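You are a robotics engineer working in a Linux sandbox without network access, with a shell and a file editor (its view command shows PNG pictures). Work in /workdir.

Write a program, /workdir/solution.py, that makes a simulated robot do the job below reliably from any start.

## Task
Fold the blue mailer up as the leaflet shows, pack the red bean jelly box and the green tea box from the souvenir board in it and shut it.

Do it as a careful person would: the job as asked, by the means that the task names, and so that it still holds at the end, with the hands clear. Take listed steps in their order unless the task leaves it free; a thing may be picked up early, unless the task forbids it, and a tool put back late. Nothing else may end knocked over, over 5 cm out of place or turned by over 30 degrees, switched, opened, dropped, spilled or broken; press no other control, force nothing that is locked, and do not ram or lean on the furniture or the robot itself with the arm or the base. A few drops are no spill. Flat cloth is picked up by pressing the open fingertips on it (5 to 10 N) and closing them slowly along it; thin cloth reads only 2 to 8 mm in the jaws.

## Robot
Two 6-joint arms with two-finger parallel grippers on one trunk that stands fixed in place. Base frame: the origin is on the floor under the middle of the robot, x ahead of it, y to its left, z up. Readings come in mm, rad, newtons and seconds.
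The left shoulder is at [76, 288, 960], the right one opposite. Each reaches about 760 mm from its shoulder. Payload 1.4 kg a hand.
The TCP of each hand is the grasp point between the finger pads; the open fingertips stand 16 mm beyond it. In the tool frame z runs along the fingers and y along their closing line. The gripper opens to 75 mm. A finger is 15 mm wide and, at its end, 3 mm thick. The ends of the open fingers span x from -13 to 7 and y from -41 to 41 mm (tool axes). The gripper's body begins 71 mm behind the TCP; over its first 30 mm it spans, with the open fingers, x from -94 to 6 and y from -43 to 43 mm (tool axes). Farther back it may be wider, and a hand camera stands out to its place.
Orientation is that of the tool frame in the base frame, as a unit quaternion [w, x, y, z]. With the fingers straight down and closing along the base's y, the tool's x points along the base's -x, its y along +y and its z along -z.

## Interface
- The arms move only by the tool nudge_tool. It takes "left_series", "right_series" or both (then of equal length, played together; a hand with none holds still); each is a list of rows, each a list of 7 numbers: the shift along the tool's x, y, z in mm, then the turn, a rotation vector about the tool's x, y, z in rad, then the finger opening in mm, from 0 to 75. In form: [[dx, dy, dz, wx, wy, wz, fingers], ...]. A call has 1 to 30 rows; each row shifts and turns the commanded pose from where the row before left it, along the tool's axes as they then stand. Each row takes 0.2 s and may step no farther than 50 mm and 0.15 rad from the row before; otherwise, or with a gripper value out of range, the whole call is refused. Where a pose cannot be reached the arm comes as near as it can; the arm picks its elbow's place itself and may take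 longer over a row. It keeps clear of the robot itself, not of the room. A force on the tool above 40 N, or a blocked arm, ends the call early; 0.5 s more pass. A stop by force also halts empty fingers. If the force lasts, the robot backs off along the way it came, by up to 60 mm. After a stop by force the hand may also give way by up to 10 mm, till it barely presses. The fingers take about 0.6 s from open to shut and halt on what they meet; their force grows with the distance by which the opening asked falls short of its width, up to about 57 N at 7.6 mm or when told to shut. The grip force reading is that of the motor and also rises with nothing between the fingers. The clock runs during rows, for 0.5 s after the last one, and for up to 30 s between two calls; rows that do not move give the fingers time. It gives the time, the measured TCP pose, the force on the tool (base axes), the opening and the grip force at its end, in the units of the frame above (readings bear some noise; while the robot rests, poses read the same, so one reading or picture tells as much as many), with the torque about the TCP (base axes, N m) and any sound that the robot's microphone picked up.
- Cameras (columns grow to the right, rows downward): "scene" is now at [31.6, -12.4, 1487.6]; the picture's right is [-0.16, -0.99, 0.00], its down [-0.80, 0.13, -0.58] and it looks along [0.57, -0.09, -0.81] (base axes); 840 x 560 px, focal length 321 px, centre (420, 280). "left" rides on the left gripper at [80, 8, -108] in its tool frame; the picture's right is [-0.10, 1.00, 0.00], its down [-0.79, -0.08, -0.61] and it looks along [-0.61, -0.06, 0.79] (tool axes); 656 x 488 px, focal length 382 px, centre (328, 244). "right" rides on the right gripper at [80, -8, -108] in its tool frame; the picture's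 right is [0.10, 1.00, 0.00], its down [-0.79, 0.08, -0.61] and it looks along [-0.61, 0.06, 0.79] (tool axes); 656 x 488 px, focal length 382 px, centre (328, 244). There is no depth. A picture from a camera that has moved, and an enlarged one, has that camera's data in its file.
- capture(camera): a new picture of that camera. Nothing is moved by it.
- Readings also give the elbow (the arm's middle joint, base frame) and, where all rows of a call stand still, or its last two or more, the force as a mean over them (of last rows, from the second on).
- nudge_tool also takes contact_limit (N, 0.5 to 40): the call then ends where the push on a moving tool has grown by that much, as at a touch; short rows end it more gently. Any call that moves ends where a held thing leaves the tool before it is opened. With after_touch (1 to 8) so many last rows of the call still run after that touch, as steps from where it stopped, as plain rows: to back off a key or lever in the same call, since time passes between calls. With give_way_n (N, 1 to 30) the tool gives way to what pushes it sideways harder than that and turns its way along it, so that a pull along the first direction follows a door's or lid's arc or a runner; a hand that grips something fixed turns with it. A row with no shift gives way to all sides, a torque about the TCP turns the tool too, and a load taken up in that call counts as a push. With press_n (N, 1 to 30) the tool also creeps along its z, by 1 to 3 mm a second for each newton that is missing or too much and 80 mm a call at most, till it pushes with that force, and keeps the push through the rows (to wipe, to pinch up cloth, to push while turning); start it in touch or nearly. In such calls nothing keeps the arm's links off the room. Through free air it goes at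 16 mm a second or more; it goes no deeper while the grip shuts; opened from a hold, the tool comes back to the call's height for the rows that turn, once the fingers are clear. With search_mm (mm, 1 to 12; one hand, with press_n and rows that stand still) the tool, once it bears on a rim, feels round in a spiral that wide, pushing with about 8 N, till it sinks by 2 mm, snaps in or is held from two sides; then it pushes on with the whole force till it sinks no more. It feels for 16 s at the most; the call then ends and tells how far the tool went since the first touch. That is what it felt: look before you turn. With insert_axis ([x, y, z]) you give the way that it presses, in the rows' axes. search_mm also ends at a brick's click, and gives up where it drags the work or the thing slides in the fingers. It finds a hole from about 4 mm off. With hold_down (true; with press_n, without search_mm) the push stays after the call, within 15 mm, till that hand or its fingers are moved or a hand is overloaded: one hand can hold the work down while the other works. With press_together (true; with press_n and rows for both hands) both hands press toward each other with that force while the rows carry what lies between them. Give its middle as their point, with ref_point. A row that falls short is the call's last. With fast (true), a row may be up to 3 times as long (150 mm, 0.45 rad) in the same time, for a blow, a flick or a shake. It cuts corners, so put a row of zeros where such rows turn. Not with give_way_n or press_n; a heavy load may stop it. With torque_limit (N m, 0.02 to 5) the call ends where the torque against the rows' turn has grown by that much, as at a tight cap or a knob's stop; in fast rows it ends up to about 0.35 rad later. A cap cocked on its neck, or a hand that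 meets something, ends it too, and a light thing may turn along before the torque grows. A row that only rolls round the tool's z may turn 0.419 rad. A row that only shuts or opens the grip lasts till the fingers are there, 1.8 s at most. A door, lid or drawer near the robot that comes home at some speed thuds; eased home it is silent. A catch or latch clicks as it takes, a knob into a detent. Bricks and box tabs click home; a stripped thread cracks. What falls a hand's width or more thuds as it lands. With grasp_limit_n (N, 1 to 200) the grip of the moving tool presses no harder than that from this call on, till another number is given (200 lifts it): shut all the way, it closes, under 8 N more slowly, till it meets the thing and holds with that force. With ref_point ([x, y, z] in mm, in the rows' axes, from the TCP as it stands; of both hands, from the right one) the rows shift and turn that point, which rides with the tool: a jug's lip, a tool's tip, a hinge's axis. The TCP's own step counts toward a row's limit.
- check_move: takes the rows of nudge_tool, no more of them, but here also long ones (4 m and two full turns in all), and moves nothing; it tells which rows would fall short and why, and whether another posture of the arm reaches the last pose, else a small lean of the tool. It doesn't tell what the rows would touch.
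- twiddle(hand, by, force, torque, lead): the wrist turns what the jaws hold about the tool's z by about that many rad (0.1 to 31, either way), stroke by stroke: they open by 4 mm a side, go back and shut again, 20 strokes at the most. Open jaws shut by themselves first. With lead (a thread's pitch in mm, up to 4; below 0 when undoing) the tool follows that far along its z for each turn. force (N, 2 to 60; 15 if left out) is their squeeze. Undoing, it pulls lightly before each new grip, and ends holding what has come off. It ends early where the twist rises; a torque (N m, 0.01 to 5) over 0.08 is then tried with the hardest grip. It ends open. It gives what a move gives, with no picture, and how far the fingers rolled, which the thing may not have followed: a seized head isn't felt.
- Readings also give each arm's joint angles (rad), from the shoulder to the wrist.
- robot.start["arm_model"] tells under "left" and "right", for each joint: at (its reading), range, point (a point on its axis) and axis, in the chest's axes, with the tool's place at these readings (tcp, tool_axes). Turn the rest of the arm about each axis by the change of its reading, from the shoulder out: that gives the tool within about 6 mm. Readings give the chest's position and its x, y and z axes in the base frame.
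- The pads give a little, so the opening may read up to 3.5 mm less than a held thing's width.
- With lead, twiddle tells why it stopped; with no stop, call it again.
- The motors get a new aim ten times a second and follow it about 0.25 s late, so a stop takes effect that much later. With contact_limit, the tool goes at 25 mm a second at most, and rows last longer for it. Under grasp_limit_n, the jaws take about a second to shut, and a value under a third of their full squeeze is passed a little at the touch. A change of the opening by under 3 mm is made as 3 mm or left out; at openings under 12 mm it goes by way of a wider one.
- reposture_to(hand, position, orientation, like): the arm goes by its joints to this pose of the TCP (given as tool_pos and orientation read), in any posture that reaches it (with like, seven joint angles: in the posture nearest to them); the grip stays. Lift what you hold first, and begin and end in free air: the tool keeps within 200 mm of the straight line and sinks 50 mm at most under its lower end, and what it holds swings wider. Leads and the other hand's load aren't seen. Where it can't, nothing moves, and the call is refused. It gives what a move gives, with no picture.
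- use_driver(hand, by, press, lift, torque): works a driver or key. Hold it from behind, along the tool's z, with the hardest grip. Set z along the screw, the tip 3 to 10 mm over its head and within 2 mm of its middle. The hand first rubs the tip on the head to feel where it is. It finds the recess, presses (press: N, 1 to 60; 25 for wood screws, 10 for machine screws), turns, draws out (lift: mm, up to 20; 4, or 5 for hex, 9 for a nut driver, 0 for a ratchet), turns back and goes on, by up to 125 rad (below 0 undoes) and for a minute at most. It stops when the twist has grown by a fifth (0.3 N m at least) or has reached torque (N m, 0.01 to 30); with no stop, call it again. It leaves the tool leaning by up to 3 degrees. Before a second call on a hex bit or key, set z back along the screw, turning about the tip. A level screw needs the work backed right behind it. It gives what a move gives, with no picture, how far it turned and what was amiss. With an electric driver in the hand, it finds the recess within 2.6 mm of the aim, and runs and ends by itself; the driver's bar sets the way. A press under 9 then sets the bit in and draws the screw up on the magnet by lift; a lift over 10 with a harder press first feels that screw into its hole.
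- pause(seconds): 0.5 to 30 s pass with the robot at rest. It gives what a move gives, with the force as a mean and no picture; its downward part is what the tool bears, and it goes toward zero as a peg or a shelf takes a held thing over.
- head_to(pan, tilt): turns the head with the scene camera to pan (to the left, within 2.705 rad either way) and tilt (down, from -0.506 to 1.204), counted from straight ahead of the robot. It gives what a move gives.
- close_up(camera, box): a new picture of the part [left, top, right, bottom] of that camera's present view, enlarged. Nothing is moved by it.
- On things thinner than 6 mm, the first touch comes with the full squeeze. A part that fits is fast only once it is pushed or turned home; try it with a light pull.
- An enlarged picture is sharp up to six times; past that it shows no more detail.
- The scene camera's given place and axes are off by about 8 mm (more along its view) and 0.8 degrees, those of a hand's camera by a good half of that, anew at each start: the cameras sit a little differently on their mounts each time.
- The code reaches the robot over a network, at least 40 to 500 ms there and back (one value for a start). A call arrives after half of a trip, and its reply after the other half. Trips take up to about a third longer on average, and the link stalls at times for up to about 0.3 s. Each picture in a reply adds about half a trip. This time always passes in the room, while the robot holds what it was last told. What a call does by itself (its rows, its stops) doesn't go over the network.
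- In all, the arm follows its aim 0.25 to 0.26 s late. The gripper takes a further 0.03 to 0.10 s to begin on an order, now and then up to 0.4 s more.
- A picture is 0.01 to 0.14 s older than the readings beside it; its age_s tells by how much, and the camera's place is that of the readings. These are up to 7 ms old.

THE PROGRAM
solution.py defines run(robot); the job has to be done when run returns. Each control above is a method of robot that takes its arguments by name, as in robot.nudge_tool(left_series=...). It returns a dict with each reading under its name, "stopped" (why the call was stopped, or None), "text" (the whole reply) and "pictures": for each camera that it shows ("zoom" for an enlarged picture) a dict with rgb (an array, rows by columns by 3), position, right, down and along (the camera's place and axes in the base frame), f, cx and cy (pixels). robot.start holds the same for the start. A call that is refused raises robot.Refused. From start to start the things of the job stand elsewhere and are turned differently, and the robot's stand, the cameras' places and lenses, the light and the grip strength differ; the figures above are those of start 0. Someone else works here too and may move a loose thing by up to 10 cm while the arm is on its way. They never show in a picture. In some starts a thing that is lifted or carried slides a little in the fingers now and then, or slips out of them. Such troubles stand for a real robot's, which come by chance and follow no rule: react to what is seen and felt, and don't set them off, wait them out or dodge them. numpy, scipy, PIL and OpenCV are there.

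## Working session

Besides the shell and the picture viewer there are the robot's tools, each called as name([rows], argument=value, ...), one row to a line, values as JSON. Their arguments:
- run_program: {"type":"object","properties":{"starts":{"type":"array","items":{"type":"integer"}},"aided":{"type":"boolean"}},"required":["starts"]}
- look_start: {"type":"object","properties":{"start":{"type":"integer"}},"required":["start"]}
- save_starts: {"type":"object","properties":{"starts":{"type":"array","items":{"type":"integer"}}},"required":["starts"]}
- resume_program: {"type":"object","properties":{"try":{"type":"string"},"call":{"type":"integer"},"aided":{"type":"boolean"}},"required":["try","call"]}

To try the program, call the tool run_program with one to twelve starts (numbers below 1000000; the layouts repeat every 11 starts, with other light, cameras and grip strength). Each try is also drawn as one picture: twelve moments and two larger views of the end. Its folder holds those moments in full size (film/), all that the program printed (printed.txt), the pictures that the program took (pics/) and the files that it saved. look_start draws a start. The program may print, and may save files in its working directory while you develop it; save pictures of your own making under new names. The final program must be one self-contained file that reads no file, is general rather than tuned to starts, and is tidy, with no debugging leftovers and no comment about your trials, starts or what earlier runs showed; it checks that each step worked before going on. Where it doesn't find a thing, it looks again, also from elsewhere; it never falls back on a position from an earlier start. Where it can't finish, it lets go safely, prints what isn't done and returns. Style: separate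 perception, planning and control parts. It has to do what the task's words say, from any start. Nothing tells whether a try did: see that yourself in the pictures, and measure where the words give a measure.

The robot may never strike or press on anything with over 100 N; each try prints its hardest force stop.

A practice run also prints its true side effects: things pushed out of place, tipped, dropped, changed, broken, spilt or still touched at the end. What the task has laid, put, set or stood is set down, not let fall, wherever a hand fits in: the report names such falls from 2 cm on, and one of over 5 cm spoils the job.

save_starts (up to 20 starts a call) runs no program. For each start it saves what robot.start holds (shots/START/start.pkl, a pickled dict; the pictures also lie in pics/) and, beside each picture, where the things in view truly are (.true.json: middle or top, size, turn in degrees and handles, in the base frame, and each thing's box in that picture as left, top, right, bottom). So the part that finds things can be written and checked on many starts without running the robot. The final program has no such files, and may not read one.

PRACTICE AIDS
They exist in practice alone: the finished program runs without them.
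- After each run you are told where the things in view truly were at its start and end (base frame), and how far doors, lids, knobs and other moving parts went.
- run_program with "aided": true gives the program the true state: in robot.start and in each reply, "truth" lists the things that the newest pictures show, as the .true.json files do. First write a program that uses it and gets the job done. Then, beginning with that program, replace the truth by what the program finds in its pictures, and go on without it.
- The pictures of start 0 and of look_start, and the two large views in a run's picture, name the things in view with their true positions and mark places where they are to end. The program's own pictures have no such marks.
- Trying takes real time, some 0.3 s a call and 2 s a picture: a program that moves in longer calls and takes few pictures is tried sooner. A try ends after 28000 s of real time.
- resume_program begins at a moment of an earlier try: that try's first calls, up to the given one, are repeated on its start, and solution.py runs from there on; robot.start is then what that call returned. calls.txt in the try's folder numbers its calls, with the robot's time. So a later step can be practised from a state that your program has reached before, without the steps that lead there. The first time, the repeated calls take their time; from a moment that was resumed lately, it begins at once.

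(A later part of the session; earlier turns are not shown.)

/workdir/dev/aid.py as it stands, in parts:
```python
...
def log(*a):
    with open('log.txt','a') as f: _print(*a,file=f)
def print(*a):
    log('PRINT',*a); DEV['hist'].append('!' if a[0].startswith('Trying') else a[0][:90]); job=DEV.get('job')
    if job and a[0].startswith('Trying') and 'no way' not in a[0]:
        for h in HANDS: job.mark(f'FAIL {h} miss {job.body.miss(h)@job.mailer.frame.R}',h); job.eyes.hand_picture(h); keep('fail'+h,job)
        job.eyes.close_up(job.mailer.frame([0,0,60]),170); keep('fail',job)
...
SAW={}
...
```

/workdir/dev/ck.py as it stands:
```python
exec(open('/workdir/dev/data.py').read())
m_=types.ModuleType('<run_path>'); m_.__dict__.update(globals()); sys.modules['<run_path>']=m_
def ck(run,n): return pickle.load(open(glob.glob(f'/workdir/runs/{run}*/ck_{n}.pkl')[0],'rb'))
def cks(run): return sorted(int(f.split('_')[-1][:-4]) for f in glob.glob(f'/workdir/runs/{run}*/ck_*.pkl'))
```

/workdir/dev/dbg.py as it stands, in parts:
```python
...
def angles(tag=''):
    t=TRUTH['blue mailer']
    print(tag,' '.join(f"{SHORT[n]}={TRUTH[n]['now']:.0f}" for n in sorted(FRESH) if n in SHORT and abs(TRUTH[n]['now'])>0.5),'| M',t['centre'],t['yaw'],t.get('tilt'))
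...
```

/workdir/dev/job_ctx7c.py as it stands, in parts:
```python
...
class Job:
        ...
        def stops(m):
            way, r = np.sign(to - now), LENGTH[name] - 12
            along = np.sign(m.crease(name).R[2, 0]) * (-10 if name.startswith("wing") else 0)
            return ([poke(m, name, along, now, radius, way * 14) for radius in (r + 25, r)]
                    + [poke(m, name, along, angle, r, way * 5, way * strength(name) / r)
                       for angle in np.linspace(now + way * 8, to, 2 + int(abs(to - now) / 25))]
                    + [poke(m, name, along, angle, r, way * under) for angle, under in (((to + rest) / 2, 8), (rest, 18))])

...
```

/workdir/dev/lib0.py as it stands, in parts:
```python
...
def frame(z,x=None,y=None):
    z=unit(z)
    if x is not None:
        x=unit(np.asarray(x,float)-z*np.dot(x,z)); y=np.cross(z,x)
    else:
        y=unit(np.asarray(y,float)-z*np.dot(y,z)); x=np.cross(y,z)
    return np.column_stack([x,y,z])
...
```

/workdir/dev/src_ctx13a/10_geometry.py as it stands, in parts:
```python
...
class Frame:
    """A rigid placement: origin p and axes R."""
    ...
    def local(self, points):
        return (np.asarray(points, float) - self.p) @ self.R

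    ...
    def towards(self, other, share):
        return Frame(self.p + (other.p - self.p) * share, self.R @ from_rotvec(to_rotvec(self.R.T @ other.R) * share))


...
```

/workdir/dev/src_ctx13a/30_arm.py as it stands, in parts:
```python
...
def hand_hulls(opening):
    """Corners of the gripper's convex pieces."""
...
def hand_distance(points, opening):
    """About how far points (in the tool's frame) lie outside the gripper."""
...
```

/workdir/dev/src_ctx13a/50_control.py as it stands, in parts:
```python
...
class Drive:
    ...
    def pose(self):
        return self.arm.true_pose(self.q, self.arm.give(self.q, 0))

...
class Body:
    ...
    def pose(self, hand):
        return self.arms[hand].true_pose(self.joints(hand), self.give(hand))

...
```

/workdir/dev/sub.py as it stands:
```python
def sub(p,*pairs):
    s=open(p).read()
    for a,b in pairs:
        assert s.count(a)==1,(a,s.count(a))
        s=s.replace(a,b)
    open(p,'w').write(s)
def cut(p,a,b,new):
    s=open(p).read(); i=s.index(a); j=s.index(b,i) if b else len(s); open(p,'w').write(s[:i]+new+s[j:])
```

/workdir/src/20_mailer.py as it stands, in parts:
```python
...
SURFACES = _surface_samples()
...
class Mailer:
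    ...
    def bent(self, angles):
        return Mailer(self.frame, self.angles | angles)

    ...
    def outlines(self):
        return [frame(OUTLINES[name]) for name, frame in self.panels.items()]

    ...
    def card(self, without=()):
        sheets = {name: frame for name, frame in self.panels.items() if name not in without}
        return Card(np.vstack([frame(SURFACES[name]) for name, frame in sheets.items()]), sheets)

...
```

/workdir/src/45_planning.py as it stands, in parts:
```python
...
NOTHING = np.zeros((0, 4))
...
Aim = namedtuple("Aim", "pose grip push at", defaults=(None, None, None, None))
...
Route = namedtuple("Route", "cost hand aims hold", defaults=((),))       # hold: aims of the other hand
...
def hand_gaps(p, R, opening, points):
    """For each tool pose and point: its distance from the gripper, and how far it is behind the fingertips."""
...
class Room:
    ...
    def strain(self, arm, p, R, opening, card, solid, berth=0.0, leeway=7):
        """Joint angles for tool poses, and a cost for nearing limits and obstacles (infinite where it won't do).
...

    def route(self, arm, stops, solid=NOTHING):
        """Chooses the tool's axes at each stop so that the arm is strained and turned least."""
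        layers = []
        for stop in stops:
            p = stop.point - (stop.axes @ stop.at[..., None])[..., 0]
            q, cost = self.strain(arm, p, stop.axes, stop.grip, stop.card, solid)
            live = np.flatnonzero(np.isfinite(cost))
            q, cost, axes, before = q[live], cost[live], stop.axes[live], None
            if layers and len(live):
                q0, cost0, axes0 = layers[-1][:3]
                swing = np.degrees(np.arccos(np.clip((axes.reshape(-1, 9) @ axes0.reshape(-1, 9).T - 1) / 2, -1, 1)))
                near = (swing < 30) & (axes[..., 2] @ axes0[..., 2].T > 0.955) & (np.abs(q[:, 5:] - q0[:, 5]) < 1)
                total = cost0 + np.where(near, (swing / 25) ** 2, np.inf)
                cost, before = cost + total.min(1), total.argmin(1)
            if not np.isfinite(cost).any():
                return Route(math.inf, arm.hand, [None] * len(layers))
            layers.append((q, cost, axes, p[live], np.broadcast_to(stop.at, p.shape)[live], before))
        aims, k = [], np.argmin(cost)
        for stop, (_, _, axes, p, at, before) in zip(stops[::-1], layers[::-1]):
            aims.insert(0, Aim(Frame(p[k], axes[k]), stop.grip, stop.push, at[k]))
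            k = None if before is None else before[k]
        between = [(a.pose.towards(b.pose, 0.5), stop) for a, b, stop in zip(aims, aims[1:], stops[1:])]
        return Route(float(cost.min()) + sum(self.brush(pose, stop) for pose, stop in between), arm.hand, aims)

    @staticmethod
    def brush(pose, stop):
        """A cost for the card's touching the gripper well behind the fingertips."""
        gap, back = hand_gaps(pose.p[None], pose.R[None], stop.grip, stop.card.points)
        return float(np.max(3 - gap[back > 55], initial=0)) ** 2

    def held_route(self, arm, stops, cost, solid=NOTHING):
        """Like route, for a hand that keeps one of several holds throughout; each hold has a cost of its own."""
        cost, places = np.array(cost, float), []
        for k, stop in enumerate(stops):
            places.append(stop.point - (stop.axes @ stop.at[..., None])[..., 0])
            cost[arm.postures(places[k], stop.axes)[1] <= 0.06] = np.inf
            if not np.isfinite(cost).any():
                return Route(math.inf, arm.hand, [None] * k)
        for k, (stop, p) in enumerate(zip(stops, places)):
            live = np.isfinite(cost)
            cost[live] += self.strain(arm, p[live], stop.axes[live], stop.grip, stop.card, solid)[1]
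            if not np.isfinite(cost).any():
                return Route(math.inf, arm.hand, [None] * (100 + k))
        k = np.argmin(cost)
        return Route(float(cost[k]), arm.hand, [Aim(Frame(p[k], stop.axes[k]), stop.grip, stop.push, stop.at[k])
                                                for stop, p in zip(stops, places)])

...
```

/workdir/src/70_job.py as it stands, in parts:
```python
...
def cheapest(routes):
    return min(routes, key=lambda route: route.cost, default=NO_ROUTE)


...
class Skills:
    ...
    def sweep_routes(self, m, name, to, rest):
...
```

```bash
cd /workdir; awk '/STEP bend the tuck/{f=1} f' runs/086_start50/log.txt | grep -v -E "drift|^  v " | cut -c1-170 | head -52
```

```text
STEP bend the tuck flap: left 1.0 1.0 #744 t=1323
  bent #754 [ 17 107 169] g2/50 F7,13
  open #756 [ 17  29 197] g28/0 F3,13
SAW #770 0.69 lid=5 tuck=66 
STEP tuck the lid in: left 2.2 2.2 #770 t=1384
  s #785 [ 25  55 182] g74/0 F6,14
  s #787 [ 25  21 158] g62/0 F4,13
  s #789 [ 25  -2 138] g56/0 F6,14
  s #792 [ 24 -15 119] g48/1 F7,14
  s #793 [ 26 -23 103] g45/1 F3,14
  s #796 [ 26 -28  88] g45/1 F3,13
  s #798 [ 26 -30  82] g45/0 F3,13
  in #798 [ 26 -30  82] g45/0 F3,13
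SAW #806 0.65 lid=72 tuck=-18 ERR tuck-121
STEP bend the tuck flap: left 0.8 0.8 #806 t=1445
  SHORT 812 left hand out of reach, approached as far as the arm can row 9 (row 9: the arm would meet the other arm; short by 8.0 mm and 0.105 rad)
  UNSETTLED left [ 5 37 -7] [-10  37 -19] [-11  33 -18] [ -8  25 -14] [ -8  24 -14] trim [-2.3  2.3  0.8 -2.3  2.3 -2.3] lag [-12.9   8.    1.4  -5.6  28.5 -19.2] q [-67.
  bent #821 [-17  94  42] g0/36 F7,14
  open #823 [-14  34 100] g28/0 F2,13
SAW #838 0.61 tuck=-23 ERR lid-15 tuck-115
STEP bend the tuck flap: left 0.8 0.8 #838 t=1512
  SHORT 850 left hand out of reach, approached as far as the arm can row 5 (row 5: the arm would meet the other arm; short by 12.0 mm and 0.0 rad)
  bent #850 [ 11 -37 173] g0/39 F2,14
  SHORT 852 left hand out of reach, approached as far as the arm can row 1 (row 1: the arm would meet the other arm; short by 26.0 mm and 0.017 rad)
PRINT Trying to bend the tuck flap: left hand out of reach, approached as far as the arm can: row 1 (row 1: the arm would meet the other arm; short by 26.0 mm and 0.017 r
  FAIL left miss [  1.  -65.7 -17.2] #852 [ 11 -37 173] g0/38 F3,13 back=91 fearL=90 front=89 gw=-153 gx=402 gy=148 gz=761 innerL=96 innerR=94 lid=88 outerL=90 outerR=90 
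  FAIL right miss [ 2.3 -1.4 -3.7] #854 [88  1 67] g0/39 F13,3 fearR=90
SAW #868 0.61 lid=77 tuck=-30 ERR lid-12 tuck-121
STEP bend the tuck flap: left 0.7 0.7 #868 t=1564
  SHORT 873 left hand out of reach, approached as far as the arm can row 11 (row 11: the arm would meet the other arm; short by 10.0 mm and 0.035 rad)
  UNSETTLED left [ 70  91 104] [ 50 101  77] [50 85 77] [50 79 74] [51 75 75] trim [-2.3  2.3 -2.3 -2.3 -2.3 -2.3] lag [-12.3   9.4  -3.1  -9.7 -10.1 -34.3] q [-64.  29. 
  bent #882 [ 33 192 256] g0/38 F2,13
  open #884 [ 28 103 262] g28/0 F6,14
SAW #899 0.63 lid=79 tuck=-36 ERR lid-9 tuck-127
STEP bend the tuck flap: left 0.7 0.7 #899 t=1632
  SHORT 904 left hand out of reach, approached as far as the arm can row 1 (row 1: the arm would meet the other arm; short by 19.0 mm and 0.07 rad)
PRINT Trying to bend the tuck flap: left hand out of reach, approached as far as the arm can: row 1 (row 1: the arm would meet the other arm; short by 19.0 mm and 0.07 ra
  FAIL left miss [-25.5  56.6  18.2] #904 [ -5 -46 186] g17/0 F2,14 innerR=89 topR=92
  FAIL right miss [-0.4 -0.5 -3.9] #906 [87  2 67] g0/39 F14,2 
  SHORT 917 left hand out of reach, approached as far as the arm can row 4 (row 4: the arm would meet the other arm; short by 9.0 mm and 0.07 rad)
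  SHORT 918 left hand out of reach, approached as far as the arm can row 1 (row 1: the arm would meet the other arm; short by 20.0 mm and 0.087 rad)
SAW #926 0.68 lid=83 tuck=-43 ERR tuck-135
PRINT Gave up (could not bend the tuck flap): the lid is not shut.
```

```bash
cd /workdir; for s in 44 46 47 48 49 50 51 52 53 54 62; do echo -n "$s: "; awk '/STEP fold up the back/{f=1} /STEP raise the side wall R/{f=0} f' runs/086_start$s/log.txt | grep -E "^(SAW|STEP|  SLIDE)" | sed -E 's/#[0-9]+ [01]\.[0-9]+//; s/#[0-9]+ t=[0-9]+//; s/STEP (fold up the|fold in the ear|raise the side|set the|roll the side)//; s/ (x|y|yaw|tuck|outer.|top.|inner.|fear.)=-?[0-9]+//g; s/SAW //; s/  SLIDE.*/~/; s/: (left|right).*//; s/ wall//' | tr '\n' '|' | sed -E 's/ +/ /g'; echo; done; cat src/44_tracker.py | sed -n 1,186p
```

```text
44:  back|~| back=59 wingL=3 | back| back=92 bearL=-23 bearR=-22 wingL=0 | bearL|~| back=85 | bearL| back=79 bearL=86 | bearR| back=73 bearR=84 lid=3 wingL=-4 | fearL| front=73 | fearR| | L| front=82 | back upright| back=91 bearL=88 | L| front=88 |
46:  back| back=91 bearL=-21 bearR=-22 | bearL|~| back=80 wingL=-3 | bearL| bearL=86 | bearR| bearR=86 | fearL| back=77 | fearR| | L| front=82 | back upright| back=92 | L| back=89 bearL=90 front=88 |
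47:  back|~| back=56 | back| back=91 bearL=-20 bearR=-21 wingL=1 | bearL|~| back=87 | bearL| back=80 bearL=82 | bearR| back=76 bearR=88 | fearL| front=76 | fearR| | L| front=81 wingL=-2 | back upright| back=89 bearL=87 | L| bearL=90 bearR=85 front=88 wingL=-4 |
48:  back| back=90 bearL=-17 bearR=-19 | bearL|~| back=84 wingL=-3 | bearL| back=79 bearL=85 | bearR| back=73 bearR=90 wingR=-3 | fearL| front=76 | fearR| | L| front=82 | back upright| back=90 | L| bearL=90 bearR=88 front=88 |
49:  back| back=88 bearL=-13 bearR=-13 | bearL|~| back=77 wingL=-3 | bearL| bearL=86 | bearR| back=73 bearR=88 | fearL| front=76 | fearR| | L| front=83 | back upright| back=88 lid=4 | L| bearL=90 front=88 lid=1 |
50:  back|~| front=74 wingR=4 ERR y+4| back| back=90 bearL=-10 bearR=-7 ERR y+5| bearL|~| back=74 bearL=-15 bearR=-13 | bearL|~| wingL=-3 wingR=1 | bearL| bearL=89 | bearR| back=79 bearR=46 wingL=1 | bearR| back=75 bearR=87 | fearL| | fearR| | L| front=79 | back upright| back=87 | L| front=88 wingL=-3 |
51:  back| back=90 bearL=-17 bearR=-17 | bearL|~| back=78 wingL=-4 | bearL| bearL=83 | bearR|~| | bearR| back=74 bearR=85 lid=3 | fearL| front=74 | fearR| front=70 lid=-0 | L| front=78 lid=3 | back upright| back=88 bearL=86 | L| bearL=90 front=88 |
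52:  back|~| wingL=3 | back| back=91 bearL=-17 bearR=-17 wingL=-0 | bearL| back=78 bearL=84 | bearR|~| back=75 wingL=-6 ERR wingL-6| bearR|~| | bearR| bearR=58 | bearR| bearR=87 | fearL| front=75 | fearR| wingR=-3 | L| back=78 front=80 wingR=1 | back upright| back=88 lid=5 wingL=-2 | L|~| back=86 | back upright| back=88 | L| bearL=90 front=88 lid=1 wingL=-5 wingR=-2 |
53:  back|~| | back| back=89 bearL=-16 bearR=-16 | bearL|~| back=77 wingL=-3 | bearL|~| wingR=-2 | bearL| bearL=89 | bearR| back=72 bearR=81 wingR=3 | fearL| front=70 wingL=0 | fearR| | L| front=81 | back upright| back=90 wingL=-2 | L| front=88 |
54:  back| back=88 bearL=-12 bearR=-14 | bearL|~| back=73 bearL=-15 wingL=-4 | bearL| back=81 bearL=35 wingL=-1 | bearL| bearL=85 | bearR| bearR=47 wingR=-0 | bearR| back=78 bearR=84 | fearL| wingR=-3 | fearR| front=75 | L| front=81 lid=3 | back upright| back=89 | L| bearL=90 front=88 |
62:  back| back=90 bearL=-16 bearR=-17 wingL=1 | bearL|~| back=85 wingL=-3 | bearL| back=82 bearL=87 | bearR|~| back=78 wingL=0 | bearR| back=75 bearR=83 wingR=3 | fearL| front=76 | fearR| front=72 | L| front=81 | back upright| back=91 wingR=0 | L| bearL=90 front=88 wingL=-3 |
def _cut_map():
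    image = np.full((430, 470), 255, np.uint8)
    for k, panel in enumerate(PANELS.values()):
        cv2.fillPoly(image, [np.round(panel.outline - CUT_CORNER).astype(np.int32)], k)
    return image


CUT_CORNER = np.array([-235, -130])
CUT_MAP = _cut_map()
COVER = {name: np.array(list(product(range(-60, 61, 10), range(*span, 10), [0]))) for name, span in (("lid", (135, 220)), ("tuck", (240, 280)))}
TUCKED = 57               # from this angle of the lid on, its tuck flap reaches behind the front wall
ROLLED = 78               # a side wall that is not rolled over the ears springs back to less than this
Borders = namedtuple("Borders", "panel points world uv normals lengths ends inner")       # `ends`: the blue ends there, else only the shade changes


def held(angles):
    """The angles at which rolled side walls hold the creases round them."""
    fixed = {}
    for s in SUFFIX.values():
        if angles["outer" + s] > ROLLED:
            fixed |= {"outer" + s: 90, "top" + s: 83, "inner" + s: 96, "fear" + s: 90, "bear" + s: 90, "front": 88.5, "back": 89}
            if angles["lid"] > 25 and angles["wing" + s] > 60:
                fixed["wing" + s] = 98
    if fixed and angles["lid"] > TUCKED and angles["tuck"] > 80:
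        fixed["tuck"] = np.interp(angles["lid"], (TUCKED, 72, 91), (105, 101, 88))
    return fixed


def plausible(frame, angles):
    """The nearest shape that the card can have."""
    angles = angles | {"lid": min(angles["lid"], 91), "tuck": min(angles["tuck"], 80)} | held(angles)
    slope = {"floor": 0}
    for name in NAMES[1:]:
        angles[name] = max(angles[name], -slope[PANELS[name].parent])
        slope[name] = slope[PANELS[name].parent] + angles[name]
    return Mailer(frame, angles)


def loose(mailer):
    """The creases that no rolled wall holds."""
    return [name for name in NAMES[1:] if name not in held(mailer.angles)]


def reshaped(mailer, change, names=()):
    """The mailer shifted, turned and with these creases bent by so much more."""
    frame = Frame(mailer.frame.p + (*change[:2], 0), turn(Z, change[2]) @ mailer.frame.R)
    return plausible(frame, mailer.angles | {name: mailer.angles[name] + by for name, by in zip(names, change[3:])})


def stacked(mailer):
    return np.array([frame.p for frame in mailer.panels.values()]), np.array([frame.R for frame in mailer.panels.values()])


class MailerFit:
    """Fits the mailer's place and creases to its silhouette, its cut edges and the changes of shade in a picture."""

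    WIDTH = 5.0             # a millimetre of border counts as much as so many square millimetres of silhouette

    def __init__(self, picture, likely):
        self.picture, self.likely = picture, likely
        self.scale = picture.f / picture.camera.local(likely[0].frame.p)[2]
        red, _, blue = picture.rgb.transpose(2, 0, 1)
        bluish = picture.rgb[blueness(picture.rgb) >= min(0.05, blueness(picture.rgb).max())]
        card = np.clip((blue - red - (np.median(blueness(bluish)) - 0.13) * (blue + red)) / (0.08 * (blue + red) + 6), -1, 1)
        card = np.maximum(card, -1.5 * picture.rgb.max(2) / np.percentile(bluish[:, 2], 80)) * (picture.hidden == 0)
        self.probe = max(2.0, 1.6 * self.scale)
        clear = ~grown(card < -0.6, round(2 * self.probe))
        self.maps = cv2.GaussianBlur(np.dstack([card, np.log(blue + 15), clear]), (0, 0), 0.45 * self.probe)
        self.coarse = cv2.resize(card, None, fx=0.5, fy=0.5, interpolation=cv2.INTER_AREA)

    def _first_hits(self, eyes, axes, uv):
        """Which panel each pixel shows (-1 for none), and how far away."""
        picture = self.picture
        rays = (axes.transpose(0, 2, 1) @ picture.camera.R @ np.c_[(uv - picture.centre) / picture.f, np.ones(len(uv))].T).astype(np.float32)
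        depth = -eyes[:, 2:].astype(np.float32) / (rays[:, 2] + 1e-9)
        x, y = ((eyes[:, k:k + 1] - CUT_CORNER[k]).astype(np.float32) + rays[:, k] * depth for k in (0, 1))
        hit = cv2.remap(CUT_MAP, x, y, cv2.INTER_NEAREST, borderMode=cv2.BORDER_REPLICATE) == np.arange(len(NAMES))[:, None]
        depth = np.where(hit, depth, np.inf)
        return np.where(hit.any(0), depth.argmin(0), -1), depth.min(0)

    def borders(self, mailer, edges):
        """The visible edges of the card's faces."""
        picture = self.picture
        origins, axes = stacked(mailer)
        eyes = np.einsum("ki,kij->kj", picture.camera.p - origins, axes)
        panel = edges[:, 0].astype(int)
        sight = eyes[panel] - np.c_[edges[:, 1:3], np.zeros(len(edges))]
        cut = (edges[:, 5] == 0) & ((sight[:, :2] * edges[:, 3:5]).sum(1) > 0.4 * np.linalg.norm(sight, axis=1))
        face = np.sign(np.r_[sight[:, 2], -sight[cut, 2]])
        edges, panel, cut = (np.concatenate([a, a[cut]]) for a in (edges, panel, cut))
        points = np.c_[edges[:, 1:3], face * CARD / 2]
        world = origins[panel] + np.einsum("nij,nj->ni", axes[panel], points)
        uv = picture.project(world)
        along = picture.project(world + axes[panel, :, 1] * edges[:, 3:4] - axes[panel, :, 0] * edges[:, 4:5]) - uv
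        lengths = np.linalg.norm(along, axis=1) + 1e-9
        normals = along[:, ::-1] * [-1, 1] * (face / lengths)[:, None]
        probes = np.vstack([uv + normals * self.probe * 1.5 * k for k in (-1, 0, 1)])
        (within, on, beyond), (_, depth, _) = (a.reshape(3, -1) for a in self._first_hits(eyes, axes, probes))
        ends = cut | (beyond < 0)
        rolled = [NAMES.index(name) for name in held(mailer.angles) if "ear" in name]
        shaded = (len(rolled) == 4) & ((panel == NAMES.index("tuck")) | (panel == NAMES.index("lid")) & (edges[:, 3] != 0))
        good = ((on == panel) | (depth > picture.camera.local(world)[:, 2] - 5)) & (within >= 0) & (ends | shaded) & picture.shows(uv)
        good &= ~np.isin(panel, rolled)
        return Borders(panel[good], points[good], world[good], uv[good], normals[good], lengths[good] / self.scale, ends[good], beyond[good] >= 0)

    def evidence(self, borders, offsets):
        """How clearly (up to 1) the picture shows each border so many pixels beyond its place."""
        lines = borders.uv[:, None] + borders.normals[:, None] * offsets[:, None]
        a, b = (sample(self.maps, lines + borders.normals[:, None] * self.probe * k) for k in (-1, 1))
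        shade = np.tanh(np.abs(a[..., 1] - b[..., 1]) / 0.12) * a[..., 2] * b[..., 2]
        return np.where(borders.ends[:, None], (a[..., 0] - b[..., 0]) / 2, shade)

    def score(self, mailer):
        mask = np.zeros(self.coarse.shape, np.uint8)
        outlines = [frame(OUTLINES[name] + Z * math.copysign(CARD / 2, frame.local(self.picture.camera.p)[2])) for name, frame in mailer.panels.items()]
        corners = np.vstack(outlines)
        for polygon in np.split((self.picture.project(corners) * 4 - 2).astype(np.int32), np.cumsum([len(o) for o in outlines])[:-1]):
            cv2.fillPoly(mask, [polygon], 1, shift=3)
        total = cv2.mean(self.coarse, mask)[0] * cv2.countNonZero(mask) * (2 / self.scale) ** 2
        borders = self.borders(mailer, EDGES[::2])
        total += 10 * self.WIDTH * (borders.lengths * borders.inner * np.where(borders.ends, 1, 0.8)) @ (self.evidence(borders, np.zeros(1))[:, 0] - 0.3)
        if mailer.angles["lid"] > 45:
            cover = np.vstack([mailer.panels[name](points) for name, points in COVER.items()])
            uv = self.picture.project(cover[cover[:, 2] > mailer.frame.p[2] + 63])
            total += 50 * (sample(self.maps, uv)[:, 0] - 1) @ self.picture.shows(uv)
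        surprise = np.min([[abs(mailer.angles[name] - other.angles[name]) for name in NAMES[1:]] for other in self.likely], 0)
        return total - 25 * np.log1p((surprise / 4) ** 2).sum()

    def placed(self, mailer):
        """Searches the neighbourhood for the place at which most of the low ends of the blue are found."""
        borders = self.borders(mailer, EDGES)
        world, normals, lengths = (a[borders.ends][::2] for a in (borders.world, borders.normals * self.probe * 1.5, borders.lengths))
        if not len(world):
            return mailer
        weights = lengths * np.exp((mailer.frame.p[2] - world[:, 2]) / 70)
        shifts = np.array(list(product(np.arange(-42, 43, 2), repeat=2)))
        best, change = -np.inf, None
        for yaw in np.arange(-7, 8):
            points = Frame().turned(turn(Z, yaw), mailer.frame.p)(world)
            uv = self.picture.project(points)
            uv = uv + np.tensordot(shifts, [self.picture.project(points + way) - uv for way in (X, Y)], 1)
            scores = (sample(self.maps[..., 0], uv - normals) - sample(self.maps[..., 0], uv + normals)) @ weights
            if scores.max() > best:
                best, change = scores.max(), (*shifts[scores.argmax()], yaw)
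        return reshaped(mailer, change)

    def creased(self, mailer):
        for name in NAMES[1:]:
            if name.startswith("outer") or name in loose(mailer) and not name.startswith("top"):
                names = (name, PANELS[name].parent)[:1 + name.startswith("inner")]
                step, most = (1.5, 93) if name == "lid" else (3, 125)
                angles = np.arange(-30 + mailer.angles[name] % step, most, step)
                mailer = max([mailer] + [plausible(mailer.frame, mailer.angles | dict.fromkeys(names, a)) for a in angles], key=self.score)
        return mailer

    def refined(self, mailer):
        """Also tells what share of the blue's ends lies where it should."""
        names = [name for name in loose(mailer) if abs(mailer.angles[name]) > 1]
        start, change, share = mailer, np.zeros(len(names) + 3), 0
        for reach in self.probe * np.array([4, 2.5, 1.5, 1.5]):
            borders = self.borders(mailer, EDGES)
            if borders.ends.sum() < 20:
                break
            offsets = np.linspace(-reach, reach, 25)
            evidence = self.evidence(borders, offsets)
            best = np.argmax(evidence - 0.1 * (offsets / reach) ** 2, 1)
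            found = np.clip(evidence.max(1) - 0.2, 0, 0.5) * (np.abs(offsets[best]) < reach)
            weights = np.sqrt(found * borders.lengths * np.where(borders.ends, 1, 0.2))
            targets = borders.uv + borders.normals * offsets[best, None]
            share = np.average((found > 0.1) & (np.abs(offsets[best]) < self.probe), weights=borders.lengths * borders.ends)

            def misfit(change):
                origins, axes = stacked(reshaped(start, change, names))
                uv = self.picture.project(origins[borders.panel] + np.einsum("nij,nj->ni", axes[borders.panel], borders.points))
                r = ((uv - targets) * borders.normals).sum(1) * 3 / reach
                return np.r_[weights * r / (1 + r ** 2) ** 0.25, change / 3]

            change = gauss_newton(misfit, change, 2)
            mailer = reshaped(start, change, names)
        return mailer, share

    def best(self):
        mailer = max((self.refined(self.creased(self.placed(other)))[0] for other in self.likely), key=self.score)
        return self.refined(self.creased(self.placed(mailer)))
```

```bash
cd /workdir; cat > /tmp/c4.py <<'E'
exec(open('/workdir/dev/ck.py').read())
import re
np.set_printoptions(precision=0,suppress=True,linewidth=200)
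for s in (45,50,52,54,49,53,48,51):
    run=f'086_start{s}'; L=open(f'runs/{run}/log.txt').read()
    for name,n,rest in re.findall(r'STEP fold in the ear (bear.): \w+ \S+ \S+ #(\d+) t=\d+\n(?!  SLIDE)(.*?SAW[^\n]*)',L,re.S):
        job,T,G=ck(run,int(n)); m=job.mailer; r=cheapest(job.sweep_routes(m,name,143,87)); side=1 if name[-1]=='R' else -1
        res=re.findall(name+r'=(-?\d+)',rest)[-1]
        W=np.vstack([m.panels[k](SURFACES[k]) for k in('wing'+name[-1],'lid','tuck')])
        gaps=[min(hand_distance(a.pose.towards(b.pose,u).local(W),0).min() for u in(0,.5)) for a,b in zip(r.aims,r.aims[1:])]
        def d(a): z=-m.frame.R.T@a.pose.R[:,2]; x=m.frame.R.T@a.pose.R[:,0]; return f"az{np.degrees(np.arctan2(-z[1],side*z[0])):.0f} el{np.degrees(np.arcsin(z[2])):.0f} xz{x[2]:.1f}"
        print(s,name,'back',round(m.angles['back']),'->',res,r.hand[0],round(r.cost,1),np.array(gaps),'|',d(r.aims[1]),'|',d(r.aims[4]),'|',d(r.aims[8]))
E
OMP_NUM_THREADS=1 python /tmp/c4.py
```

```text
45 bearL back 73 -> 19 l 1.6 [23. 10.  7. 12. 14. 10. 31. 25. 17. 13. 26.] | az-8 el40 xz-0.4 | az23 el40 xz-0.5 | az47 el50 xz-0.6
45 bearL back 74 -> 85 l -0.1 [72. 61. 64. 58. 46. 30. 14.  8. 26.] | az12 el40 xz0.2 | az18 el30 xz0.1 | az18 el30 xz0.1
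45 bearR back 70 -> 89 r 2.7 [15. 12. 21. 10. 29. 29. 11. 11. 26. 22. 33.] | az11 el40 xz-0.4 | az27 el40 xz-0.6 | az52 el50 xz-0.6
50 bearL back 74 -> 89 l 3.5 [19. 11. 11. 25. 28. 18. 12. 10. 13.  7. 25.] | az-13 el60 xz0.5 | az-11 el50 xz0.6 | az8 el50 xz0.6
50 bearR back 73 -> 46 r 1.8 [12.  8. 25. 13. 10. 11. 25. 22. 16. 11. 22.] | az1 el40 xz-0.5 | az1 el30 xz-0.6 | az33 el40 xz-0.7
50 bearR back 79 -> 87 r -0.2 [49. 35. 35. 38. 38. 27. 20. 35.] | az4 el40 xz-0.3 | az4 el40 xz-0.3 | az4 el40 xz-0.3
52 bearL back 91 -> 84 l 3.0 [42. 31. 22. 14. 15. 18. 16. 11.  9. 15. 32.] | az-15 el50 xz0.3 | az22 el50 xz-0.1 | az55 el40 xz-0.5
52 bearR back 76 -> 58 r 1.5 [38. 27. 41. 40. 32. 15. 12. 12.  7. 19. 38.] | az-12 el40 xz-0.0 | az1 el30 xz0.1 | az35 el40 xz-0.3
52 bearR back 75 -> 87 r -0.3 [53. 39. 34. 32. 29. 23. 19. 31.] | az-8 el30 xz-0.3 | az-8 el30 xz-0.3 | az-8 el30 xz-0.3
54 bearL back 73 -> 35 l 2.9 [23.  9.  6. 11. 22. 14.  9. 24. 16. 12. 25.] | az-10 el40 xz-0.4 | az21 el40 xz-0.5 | az45 el50 xz-0.6
54 bearL back 81 -> 85 l -0.2 [46. 35. 40. 42. 37. 29. 17. 10. 29.] | az34 el50 xz0.3 | az34 el50 xz0.3 | az34 el50 xz0.3
54 bearR back 79 -> 47 r 3.8 [22.  9.  7.  7. 13. 15. 30. 20. 11.  5. 19.] | az-21 el40 xz-0.5 | az26 el40 xz-0.6 | az41 el40 xz-0.7
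54 bearR back 81 -> 84 r -0.3 [73. 64. 59. 49. 36. 20. 11. 35.] | az37 el30 xz-0.0 | az37 el30 xz-0.0 | az37 el30 xz-0.0
49 bearL back 77 -> 86 l 1.5 [29. 23. 21. 14. 14. 12. 17. 18. 11. 13. 33.] | az-14 el60 xz0.4 | az-11 el50 xz0.5 | az22 el40 xz0.2
49 bearR back 75 -> 88 r 1.1 [39. 26. 21. 11. 13. 32. 14. 11. 24. 17. 31.] | az-14 el40 xz-0.1 | az18 el40 xz-0.4 | az59 el50 xz-0.6
53 bearL back 77 -> 89 l 9.1 [24. 15.  7. 16. 12. 27. 24. 15.  9.  8. 27.] | az-7 el60 xz0.4 | az-7 el60 xz0.5 | az17 el60 xz0.4
53 bearR back 80 -> 81 r 1.8 [30. 27. 28. 24. 15. 10.  9. 13. 15.  8. 26.] | az-5 el40 xz-0.0 | az-5 el40 xz-0.0 | az22 el30 xz0.2
48 bearL back 84 -> 85 l 1.3 [10. 11. 32. 20. 15. 18. 14. 16.  9. 11. 30.] | az-14 el60 xz0.4 | az-11 el50 xz0.5 | az22 el40 xz0.2
48 bearR back 79 -> 90 r 2.4 [44. 39. 28. 14.  7. 19. 14.  8. 16. 13. 28.] | az2 el30 xz-0.3 | az17 el40 xz-0.4 | az48 el40 xz-0.7
51 bearL back 78 -> 83 l 5.1 [28. 24. 17.  9. 13. 13. 11. 16. 10. 14. 33.] | az1 el50 xz0.3 | az4 el60 xz0.4 | az20 el50 xz0.3
51 bearR back 78 -> 85 r 1.3 [39. 27. 44. 39. 29. 16.  8. 11. 14. 11. 34.] | az-6 el40 xz-0.0 | az-6 el30 xz-0.0 | az21 el30 xz0.2
```

```bash
cd /workdir; sed -i 's/for u in(0,.5))/for u in np.arange(10)\/10)/; s/,.|.,d(r.aims\[4\]).*$/)/' /tmp/c4.py; sed -i "s/        W=np.vstack.*/        if m.angles[name]>5: continue\n        W=np.vstack([m.bent({'back':m.angles['back']+b}).panels[k](SURFACES[k]) for k in('wing'+name[-1],'lid','tuck') for b in (0,3,6)])/" /tmp/c4.py; OMP_NUM_THREADS=1 python /tmp/c4.py; sed -n '/^TIP/,$p' src/30_arm.py | head -60
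```

```text
45 bearL back 73 -> 19 l 1.6 [14.  7.  7.  7. -1. -1. 12. 10. -0. -1. 11.] | az-8 el40 xz-0.4
45 bearR back 70 -> 89 r 2.7 [13. 12. 10.  5. 12.  9. -2. -1.  8.  7. 17.] | az11 el40 xz-0.4
50 bearL back 74 -> 89 l 3.5 [ 3. -1.  6. 12. 23. 11.  1. -0. -0. -1. 14.] | az-13 el60 xz0.5
50 bearR back 73 -> 46 r 1.8 [ 9.  8. 22. 13. -0. -0.  9.  7. -1. -2.  6.] | az1 el40 xz-0.5
52 bearL back 91 -> 84 l 3.0 [31. 29. 14. 11. 11.  7. -1. -4. -4.  1.  9.] | az-15 el50 xz0.3
52 bearR back 76 -> 58 r 1.5 [29. 27. 40. 40. 21. 10.  1. -4. -4.  5. 25.] | az-12 el40 xz-0.0
54 bearL back 73 -> 35 l 2.9 [14.  6.  6.  6.  8. -3. -3.  8. -1. -1. 10.] | az-10 el40 xz-0.4
54 bearR back 79 -> 47 r 3.8 [14.  8.  7.  2.  0.  2.  9.  4. -5. -6.  3.] | az-21 el40 xz-0.5
49 bearL back 77 -> 86 l 1.5 [15. 16. 17. 12.  7.  7. 12.  7.  5.  9. 27.] | az-14 el60 xz0.4
49 bearR back 75 -> 88 r 1.1 [30. 25. 18.  9.  4. 10. -1.  2.  4.  3. 13.] | az-14 el40 xz-0.1
53 bearL back 77 -> 89 l 9.1 [14. -1. -2. 12.  7. 17. 12.  3. -1. -1. 17.] | az-7 el60 xz0.4
53 bearR back 80 -> 81 r 1.8 [27. 27. 27. 21. 11.  9.  9. 11.  6.  5. 21.] | az-5 el40 xz-0.0
48 bearL back 84 -> 85 l 1.3 [-3. -1. 23. 16. 10.  8.  8.  5.  4.  5. 24.] | az-14 el60 xz0.4
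48 bearR back 79 -> 90 r 2.4 [41. 37. 22.  9.  0.  4. -4. -4.  2.  2. 10.] | az2 el30 xz-0.3
51 bearL back 78 -> 83 l 5.1 [25.  7.  3.  5.  4.  3.  3.  4.  3.  7. 25.] | az1 el50 xz0.3
51 bearR back 78 -> 85 r 1.3 [29. 27. 43. 36. 24. 10.  8.  9.  5.  4. 27.] | az-6 el40 xz-0.0
TIP = np.array([0, 0, 16.0])
BALL = np.array([0, 0, 12.0])        # middle of the shut fingertips, which poke like a ball of about 4 mm radius
FINGER = np.array([(0, -6, 2.5), (30, -33, 7.5), (58, -58, 20), (74, -94, 29), (87, -94, 29)])
FINGER_EDGE = 6.5
FINGER_LINES = np.array([(x, side, z) for side in SIDES for x, z in ((3, 13), (3, -60), (-3, 13), (-66, -58))], float)
BLOCKS = np.array([[(-94, -47, -100), (7, 47, -71)], [(-74, -30, -195), (-14, 30, -100)],
                   [(-14, -12, -135), (70, 12, -105)], [(66, -22, -140), (100, 22, -102)]], float)


def hand_hulls(opening):
    """Corners of the gripper's convex pieces."""
    fingers = [np.array([(x, side * (opening / 2 + y), TIP[2] - back) for back, least, thick in pair
                         for y in (0, thick) for x in (least, FINGER_EDGE)])
               for side in SIDES for pair in zip(FINGER, FINGER[1:])]
    return fingers + [np.array([(x, y, z) for z in block[:, 2] for y in block[:, 1] for x in block[:, 0]])
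                      for block in BLOCKS]


def hand_distance(points, opening):
    """About how far points (in the tool's frame) lie outside the gripper."""
    def outside(*excess):
        return np.sqrt(sum(np.maximum(e, 0) ** 2 for e in excess)) + np.minimum(np.maximum.reduce(excess), 0)

    x, y, z = points[..., 0], np.abs(points[..., 1]), points[..., 2]
    back, across = TIP[2] - z, y - opening / 2
    least, thick = (np.interp(back, FINGER[:, 0], FINGER[:, k]) for k in (1, 2))
    distance = outside(np.maximum(x - FINGER_EDGE, 0.74 * (least - x)), np.maximum(-across, across - thick),
                       np.maximum(-back, back - FINGER[-1, 0]))
    for low, high in BLOCKS:
        distance = np.minimum(distance, outside(np.maximum(low[0] - x, x - high[0]), y - high[1],
                                                np.maximum(low[2] - z, z - high[2])))
    return distance
```

```bash
cd /workdir; grep -A16 "STEP fold in the ear bearR" runs/086_start52/log.txt | grep -E "  s #|PRINT|FAIL right|SHORT|UNSET" | head -14 | cut -c1-260; grep -c UNSETTLED runs/086_*/log.txt | tr '\n' ' ' | sed 's/runs.086_start//g; s/.log.txt//g'
```

```text
  s #299 [125  83   5] g0/38 F7,19
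  s #302 [130  70  10] g0/39 F3,19
  s #303 [129  58  17] g0/39 F10,19
  s #305 [124  43  21] g0/38 F8,20
  s #306 [114  30  27] g0/38 F3,19
  s #307 [100  23  30] g0/38 F6,19
  s #310 [90 24 27] g0/39 F4,19
PRINT Trying to fold in the ear bearR: the right hand is held up
  FAIL right miss [-15.9  -5.4  12.4] #315 [53 21 43] g0/38 F4,17 
  s #339 [123  31  18] g0/38 F6,17
  s #341 [107  23  30] g0/39 F4,18
  s #343 [94 21 30] g0/38 F4,18
  s #344 [83 24 32] g0/39 F7,19
  s #346 [67 24 29] g0/39 F11,17
44:2 45:4 46:4 47:6 48:2 49:5 50:4 51:2 52:6 53:2 54:3 62:4 
```

```bash
cd /workdir; python - <<'E'
exec(open('/workdir/dev/sub.py').read())
cut('src/45_planning.py',"    def route(self","    def held_route",'''    def route(self, arm, stops, solid=NOTHING):
        """Chooses the tool's axes at each stop so that the arm is strained and turned least."""
        layers = []
        for earlier, stop in zip([None] + stops, stops):
            p = stop.point - stop.axes @ stop.at
            q, cost = self.strain(arm, p, stop.axes, stop.grip, stop.card, solid)
            live = np.flatnonzero(np.isfinite(cost))
            q, cost, axes, p, before = q[live], cost[live], stop.axes[live], p[live], None
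            if layers and len(live):
                q0, cost0, axes0, p0, _ = layers[-1]
                swing = np.degrees(np.arccos(np.clip((axes.reshape(-1, 9) @ axes0.reshape(-1, 9).T - 1) / 2, -1, 1)))
                near = (swing < 30) & (axes[..., 2] @ axes0[..., 2].T > 0.955) & (np.abs(q[:, 5:] - q0[:, 5]) < 1)
                total = cost0 + np.where(near, (swing / 25) ** 2, np.inf)
                i, j = np.nonzero(np.isfinite(total))
                total[i, j] += self.brush((p0[j], axes0[j], earlier.card.points), (p[i], axes[i], stop.card.points), stop)
                cost, before = cost + total.min(1), total.argmin(1)
            if not np.isfinite(cost).any():
                return Route(math.inf, arm.hand, [])
            layers.append((q, cost, axes, p, before))
        aims, k = [], np.argmin(cost)
        for stop, (_, _, axes, p, before) in zip(stops[::-1], layers[::-1]):
            aims.insert(0, Aim(Frame(p[k], axes[k]), stop.grip, stop.push, stop.at))
            k = None if before is None else before[k]
        return Route(float(cost.min()), arm.hand, aims)

    @staticmethod
    def brush(starts, ends, stop):
        """Costs for the card's touching the gripper behind the fingertips on moves from stop to stop."""
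        near = np.linalg.norm(stop.card.points - stop.point, axis=1) < 190
        near &= stop.card.points[:, 2] > stop.point[2]
        short = 0
        for share in (0.25, 0.5, 0.75):
            p, R, points = (a + (b - a) * share for a, b in zip(starts, ends))
            gap, back = hand_gaps(p, R / np.linalg.norm(R, axis=1, keepdims=True), stop.grip, points[near])
            short = np.maximum(short, np.max(np.minimum(0.16 * (back - 35), 7) - gap, axis=1, initial=0))
        return (short / 2) ** 2

''')
sub('src/45_planning.py',("[None] * k)","[])"),("[None] * (100 + k))","[])"),("        for k, (stop, p) in enumerate(zip(stops, places)):","        for stop, p in zip(stops, places):"))
E
sed -i "s/job,T,G=ck(run,int(n)); m=job.mailer; r=/job,T,G=ck(run,int(n)); m=job.mailer; import time; t=time.time(); r=/; s/,d(r.aims\[1\]))/,d(r.aims[1]),d(r.aims[8]),f'{time.time()-t:.1f}s')/" /tmp/c4.py; OMP_NUM_THREADS=1 python /tmp/c4.py
```

```text
45 bearL back 73 -> 19 l 1.6 [14.  7.  7.  7. -1. -1. 12. 10. -0. -1. 11.] | az-8 el40 xz-0.4 az47 el50 xz-0.6 0.8s
45 bearR back 70 -> 89 r 2.7 [13. 12. 10.  5. 12.  9. -2. -1.  8.  7. 17.] | az11 el40 xz-0.4 az52 el50 xz-0.6 0.6s
50 bearL back 74 -> 89 l 3.8 [ 3. -1.  6. 12. 23. 11.  1. -0. -0. -1. 14.] | az-13 el60 xz0.5 az8 el50 xz0.6 0.6s
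50 bearR back 73 -> 46 r 1.8 [ 9.  8. 22. 13. -0. -0.  9.  7. -1. -2.  6.] | az1 el40 xz-0.5 az33 el40 xz-0.7 0.5s
52 bearL back 91 -> 84 l 3.0 [31. 29. 14. 11. 11.  7. -1. -4. -4.  1.  9.] | az-15 el50 xz0.3 az55 el40 xz-0.5 0.4s
52 bearR back 76 -> 58 r 1.5 [29. 27. 40. 40. 21. 10.  1. -4. -4.  5. 25.] | az-12 el40 xz-0.0 az35 el40 xz-0.3 0.5s
54 bearL back 73 -> 35 l 2.9 [14.  6.  6.  6.  8. -3. -3.  8. -1. -1. 10.] | az-10 el40 xz-0.4 az45 el50 xz-0.6 0.7s
54 bearR back 79 -> 47 r 3.9 [14. 13. 15. 16.  9.  6. 12.  2. -6. -8.  1.] | az-21 el40 xz-0.5 az41 el40 xz-0.6 0.6s
49 bearL back 77 -> 86 l 1.5 [15. 16. 17. 12.  7.  7. 12.  7.  5.  9. 27.] | az-14 el60 xz0.4 az22 el40 xz0.2 0.7s
49 bearR back 75 -> 88 r 1.1 [30. 25. 18.  9.  4. 10. -1.  2.  4.  3. 13.] | az-14 el40 xz-0.1 az59 el50 xz-0.6 0.6s
53 bearL back 77 -> 89 l 12.9 [14. -1. -2. 12.  7. 17. 12.  3. -1. -1. 17.] | az-7 el60 xz0.4 az17 el60 xz0.4 0.6s
53 bearR back 80 -> 81 r 1.8 [27. 27. 27. 21. 11.  9.  9. 11.  6.  5. 21.] | az-5 el40 xz-0.0 az22 el30 xz0.2 0.8s
48 bearL back 84 -> 85 l 1.3 [-3. -1. 23. 16. 10.  8.  8.  5.  4.  5. 24.] | az-14 el60 xz0.4 az22 el40 xz0.2 0.5s
48 bearR back 79 -> 90 r 2.5 [41. 37. 36. 38. 19.  6. -4. -4. -3. -3. 12.] | az2 el30 xz-0.3 az48 el40 xz-0.6 0.5s
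51 bearL back 78 -> 83 l 6.0 [25. 21. 19. 20. 18. 24. 16.  4.  3.  7. 25.] | az1 el50 xz0.3 az20 el50 xz0.3 0.5s
51 bearR back 78 -> 85 r 1.3 [29. 27. 43. 36. 24. 10.  8.  9.  5.  4. 27.] | az-6 el40 xz-0.0 az21 el30 xz0.2 0.5s
```

```bash
cd /workdir; cat > dev/draw.py <<'E'
def draw(items,path,S=0.9):
    # items: (mailer, pose, opening); top view and front view in the mailer's frame
    cols=[]
    for m,pose,g in items:
        vs=[]
        for ax,off in (((0,1),(260,230)),((0,2),(260,260))):
            im=np.full((int(320*S),int(330*S),3),255,np.uint8); sg=-np.sign(m.frame.local(items[0][1].p)[0])
            def P(p): l=m.frame.local(p); return np.c_[(sg*l[:,ax[0]]+off[0])*S,(off[1]-l[:,ax[1]])*S].astype(np.int32)
            for n,o in zip(m.panels,m.outlines()): cv2.polylines(im,[P(o)],True,(0,0,255) if 'wing' in n else (0,160,0) if 'bear' in n else (255,120,0),1)
            for h in hand_hulls(g): cv2.polylines(im,[cv2.convexHull(P(pose(h)))],True,(0,0,0),1)
            vs.append(im)
        cols.append(np.vstack(vs))
    cv2.imwrite(path,np.hstack(cols))
E
cat > /tmp/c5.py <<'E'
exec(open('/workdir/dev/ck.py').read()); exec(open('/workdir/dev/draw.py').read())
job,T,G=ck('086_start45',219); m=job.mailer; r=cheapest(job.sweep_routes(m,'bearL',143,87))
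A=np.r_[-16,-16,np.linspace(-8,143,8)]
draw([(m.bent({'bearL':A[k]}),r.aims[k].pose,0) for k in (1,3,4,5,6)],'tmp/m.png')
E
OMP_NUM_THREADS=1 python /tmp/c5.py
```

```text
(no output)
```

View /workdir/tmp/m.png

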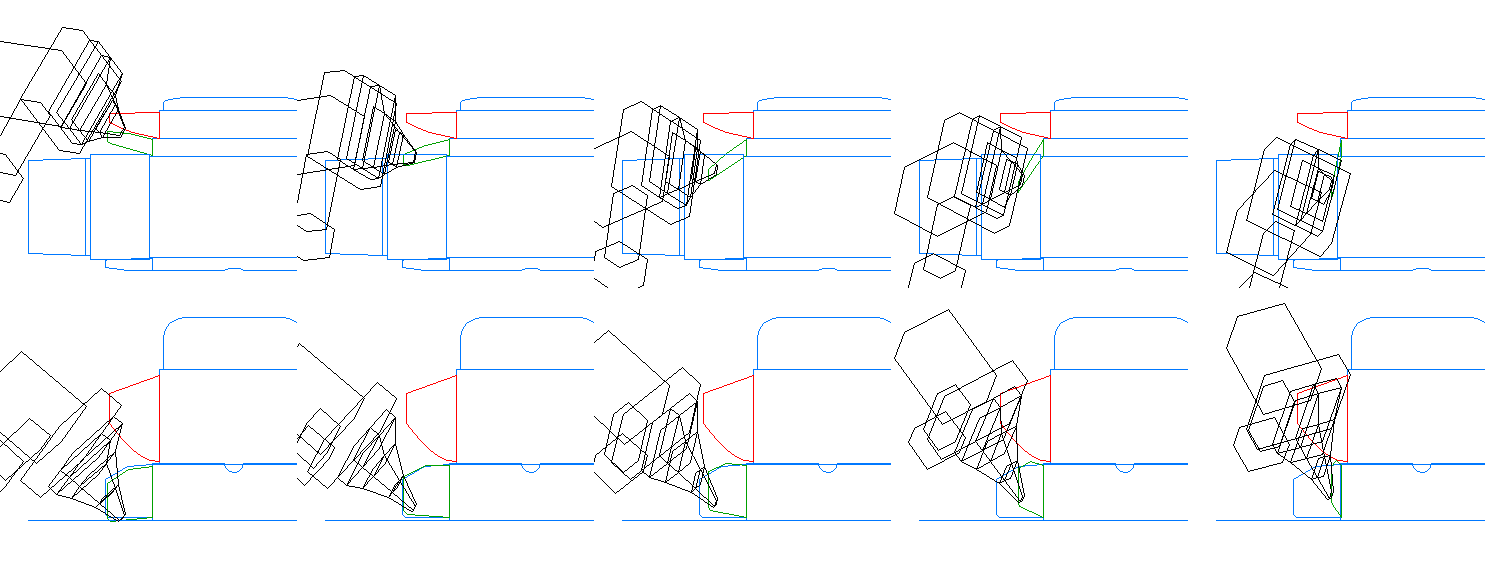

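```bash
cd /workdir; python - <<'E'
exec(open('/workdir/dev/sub.py').read())
sub('src/45_planning.py',("np.minimum(0.16 * (back - 35), 7) - gap, axis=1, initial=0))\n        return (short / 2) ** 2","np.minimum(0.4 * (back - 30), 22) - gap, axis=1, initial=0))\n        return (short / 9) ** 3"),
("for the card's touching the gripper behind the fingertips on","for the card's coming near the gripper behind the fingertips on"))
E
sed -i 's/for b in (0,3,6)/for b in (0,2)/' /tmp/c4.py; OMP_NUM_THREADS=1 python /tmp/c4.py
```

```text
45 bearL back 73 -> 19 l 3.7 [25.  9.  7. 28. 21. 16. 17. 19.  9.  6. 21.] | az-8 el40 xz-0.2 az47 el50 xz-0.6 0.9s
45 bearR back 70 -> 89 r 3.4 [13. 12. 31. 23. 25. 22. 19. 25. 17. 17. 27.] | az11 el40 xz-0.4 az52 el50 xz-0.6 0.6s
50 bearL back 74 -> 89 l 10.0 [13.  5.  8. 36. 35. 46. 43. 34. 22. 20. 38.] | az-13 el60 xz0.5 az27 el50 xz0.5 0.6s
50 bearR back 73 -> 46 r 1.9 [30. 28. 40. 40. 30. 29. 22. 20. 17. 16. 36.] | az1 el40 xz-0.0 az29 el30 xz0.2 0.6s
52 bearL back 91 -> 84 l inf [23. 18. 18. 14. 18. 11.  7. 11. 18. 18. 33.] | az4 el50 xz0.4 az70 el40 xz-0.7 0.4s
52 bearR back 76 -> 58 r 1.8 [29. 27. 40. 40. 44. 29. 22. 19. 14. 14. 33.] | az-12 el40 xz-0.0 az50 el40 xz-0.3 0.5s
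54 bearL back 73 -> 35 l 5.1 [25.  8.  6. 26. 28. 14. 13. 17.  7.  5. 20.] | az-10 el40 xz-0.2 az45 el50 xz-0.6 0.7s
54 bearR back 79 -> 47 r 4.5 [16. 14. 38. 38. 14. 13. 15. 14. 15. 15. 32.] | az-5 el40 xz-0.5 az70 el50 xz-0.6 0.6s
49 bearL back 77 -> 86 l 1.8 [22. 20. 17. 17. 25. 27. 38. 26. 13. 11. 30.] | az-14 el60 xz0.4 az22 el40 xz0.5 0.6s
49 bearR back 75 -> 88 r 1.4 [30. 25. 25. 36. 30. 29. 22. 20. 17. 16. 35.] | az-14 el40 xz-0.1 az30 el30 xz0.2 0.6s
53 bearL back 77 -> 89 l 13.1 [19.  6.  4. 20. 30. 45. 39. 28. 15. 13. 32.] | az-7 el60 xz0.4 az34 el50 xz0.3 0.5s
53 bearR back 80 -> 81 r 2.3 [27. 27. 27. 21. 20. 24. 28. 22. 11. 10. 34.] | az-5 el40 xz-0.0 az22 el30 xz0.2 0.9s
48 bearL back 84 -> 85 l 1.8 [21. 21. 28. 29. 29. 22. 17. 16.  7.  6. 20.] | az-11 el50 xz0.1 az53 el40 xz-0.4 0.5s
48 bearR back 79 -> 90 r 2.7 [41. 37. 36. 38. 43. 28. 20. 17.  6.  4. 23.] | az2 el30 xz-0.3 az48 el40 xz-0.3 0.5s
51 bearL back 78 -> 83 l 5.9 [25. 17. 13. 21. 21. 21. 18. 13.  9.  8. 20.] | az1 el50 xz0.3 az76 el60 xz-0.2 0.5s
51 bearR back 78 -> 85 r 1.6 [29. 27. 43. 36. 24. 23. 26. 19.  9.  9. 32.] | az-6 el40 xz-0.0 az21 el30 xz0.2 0.5s
```

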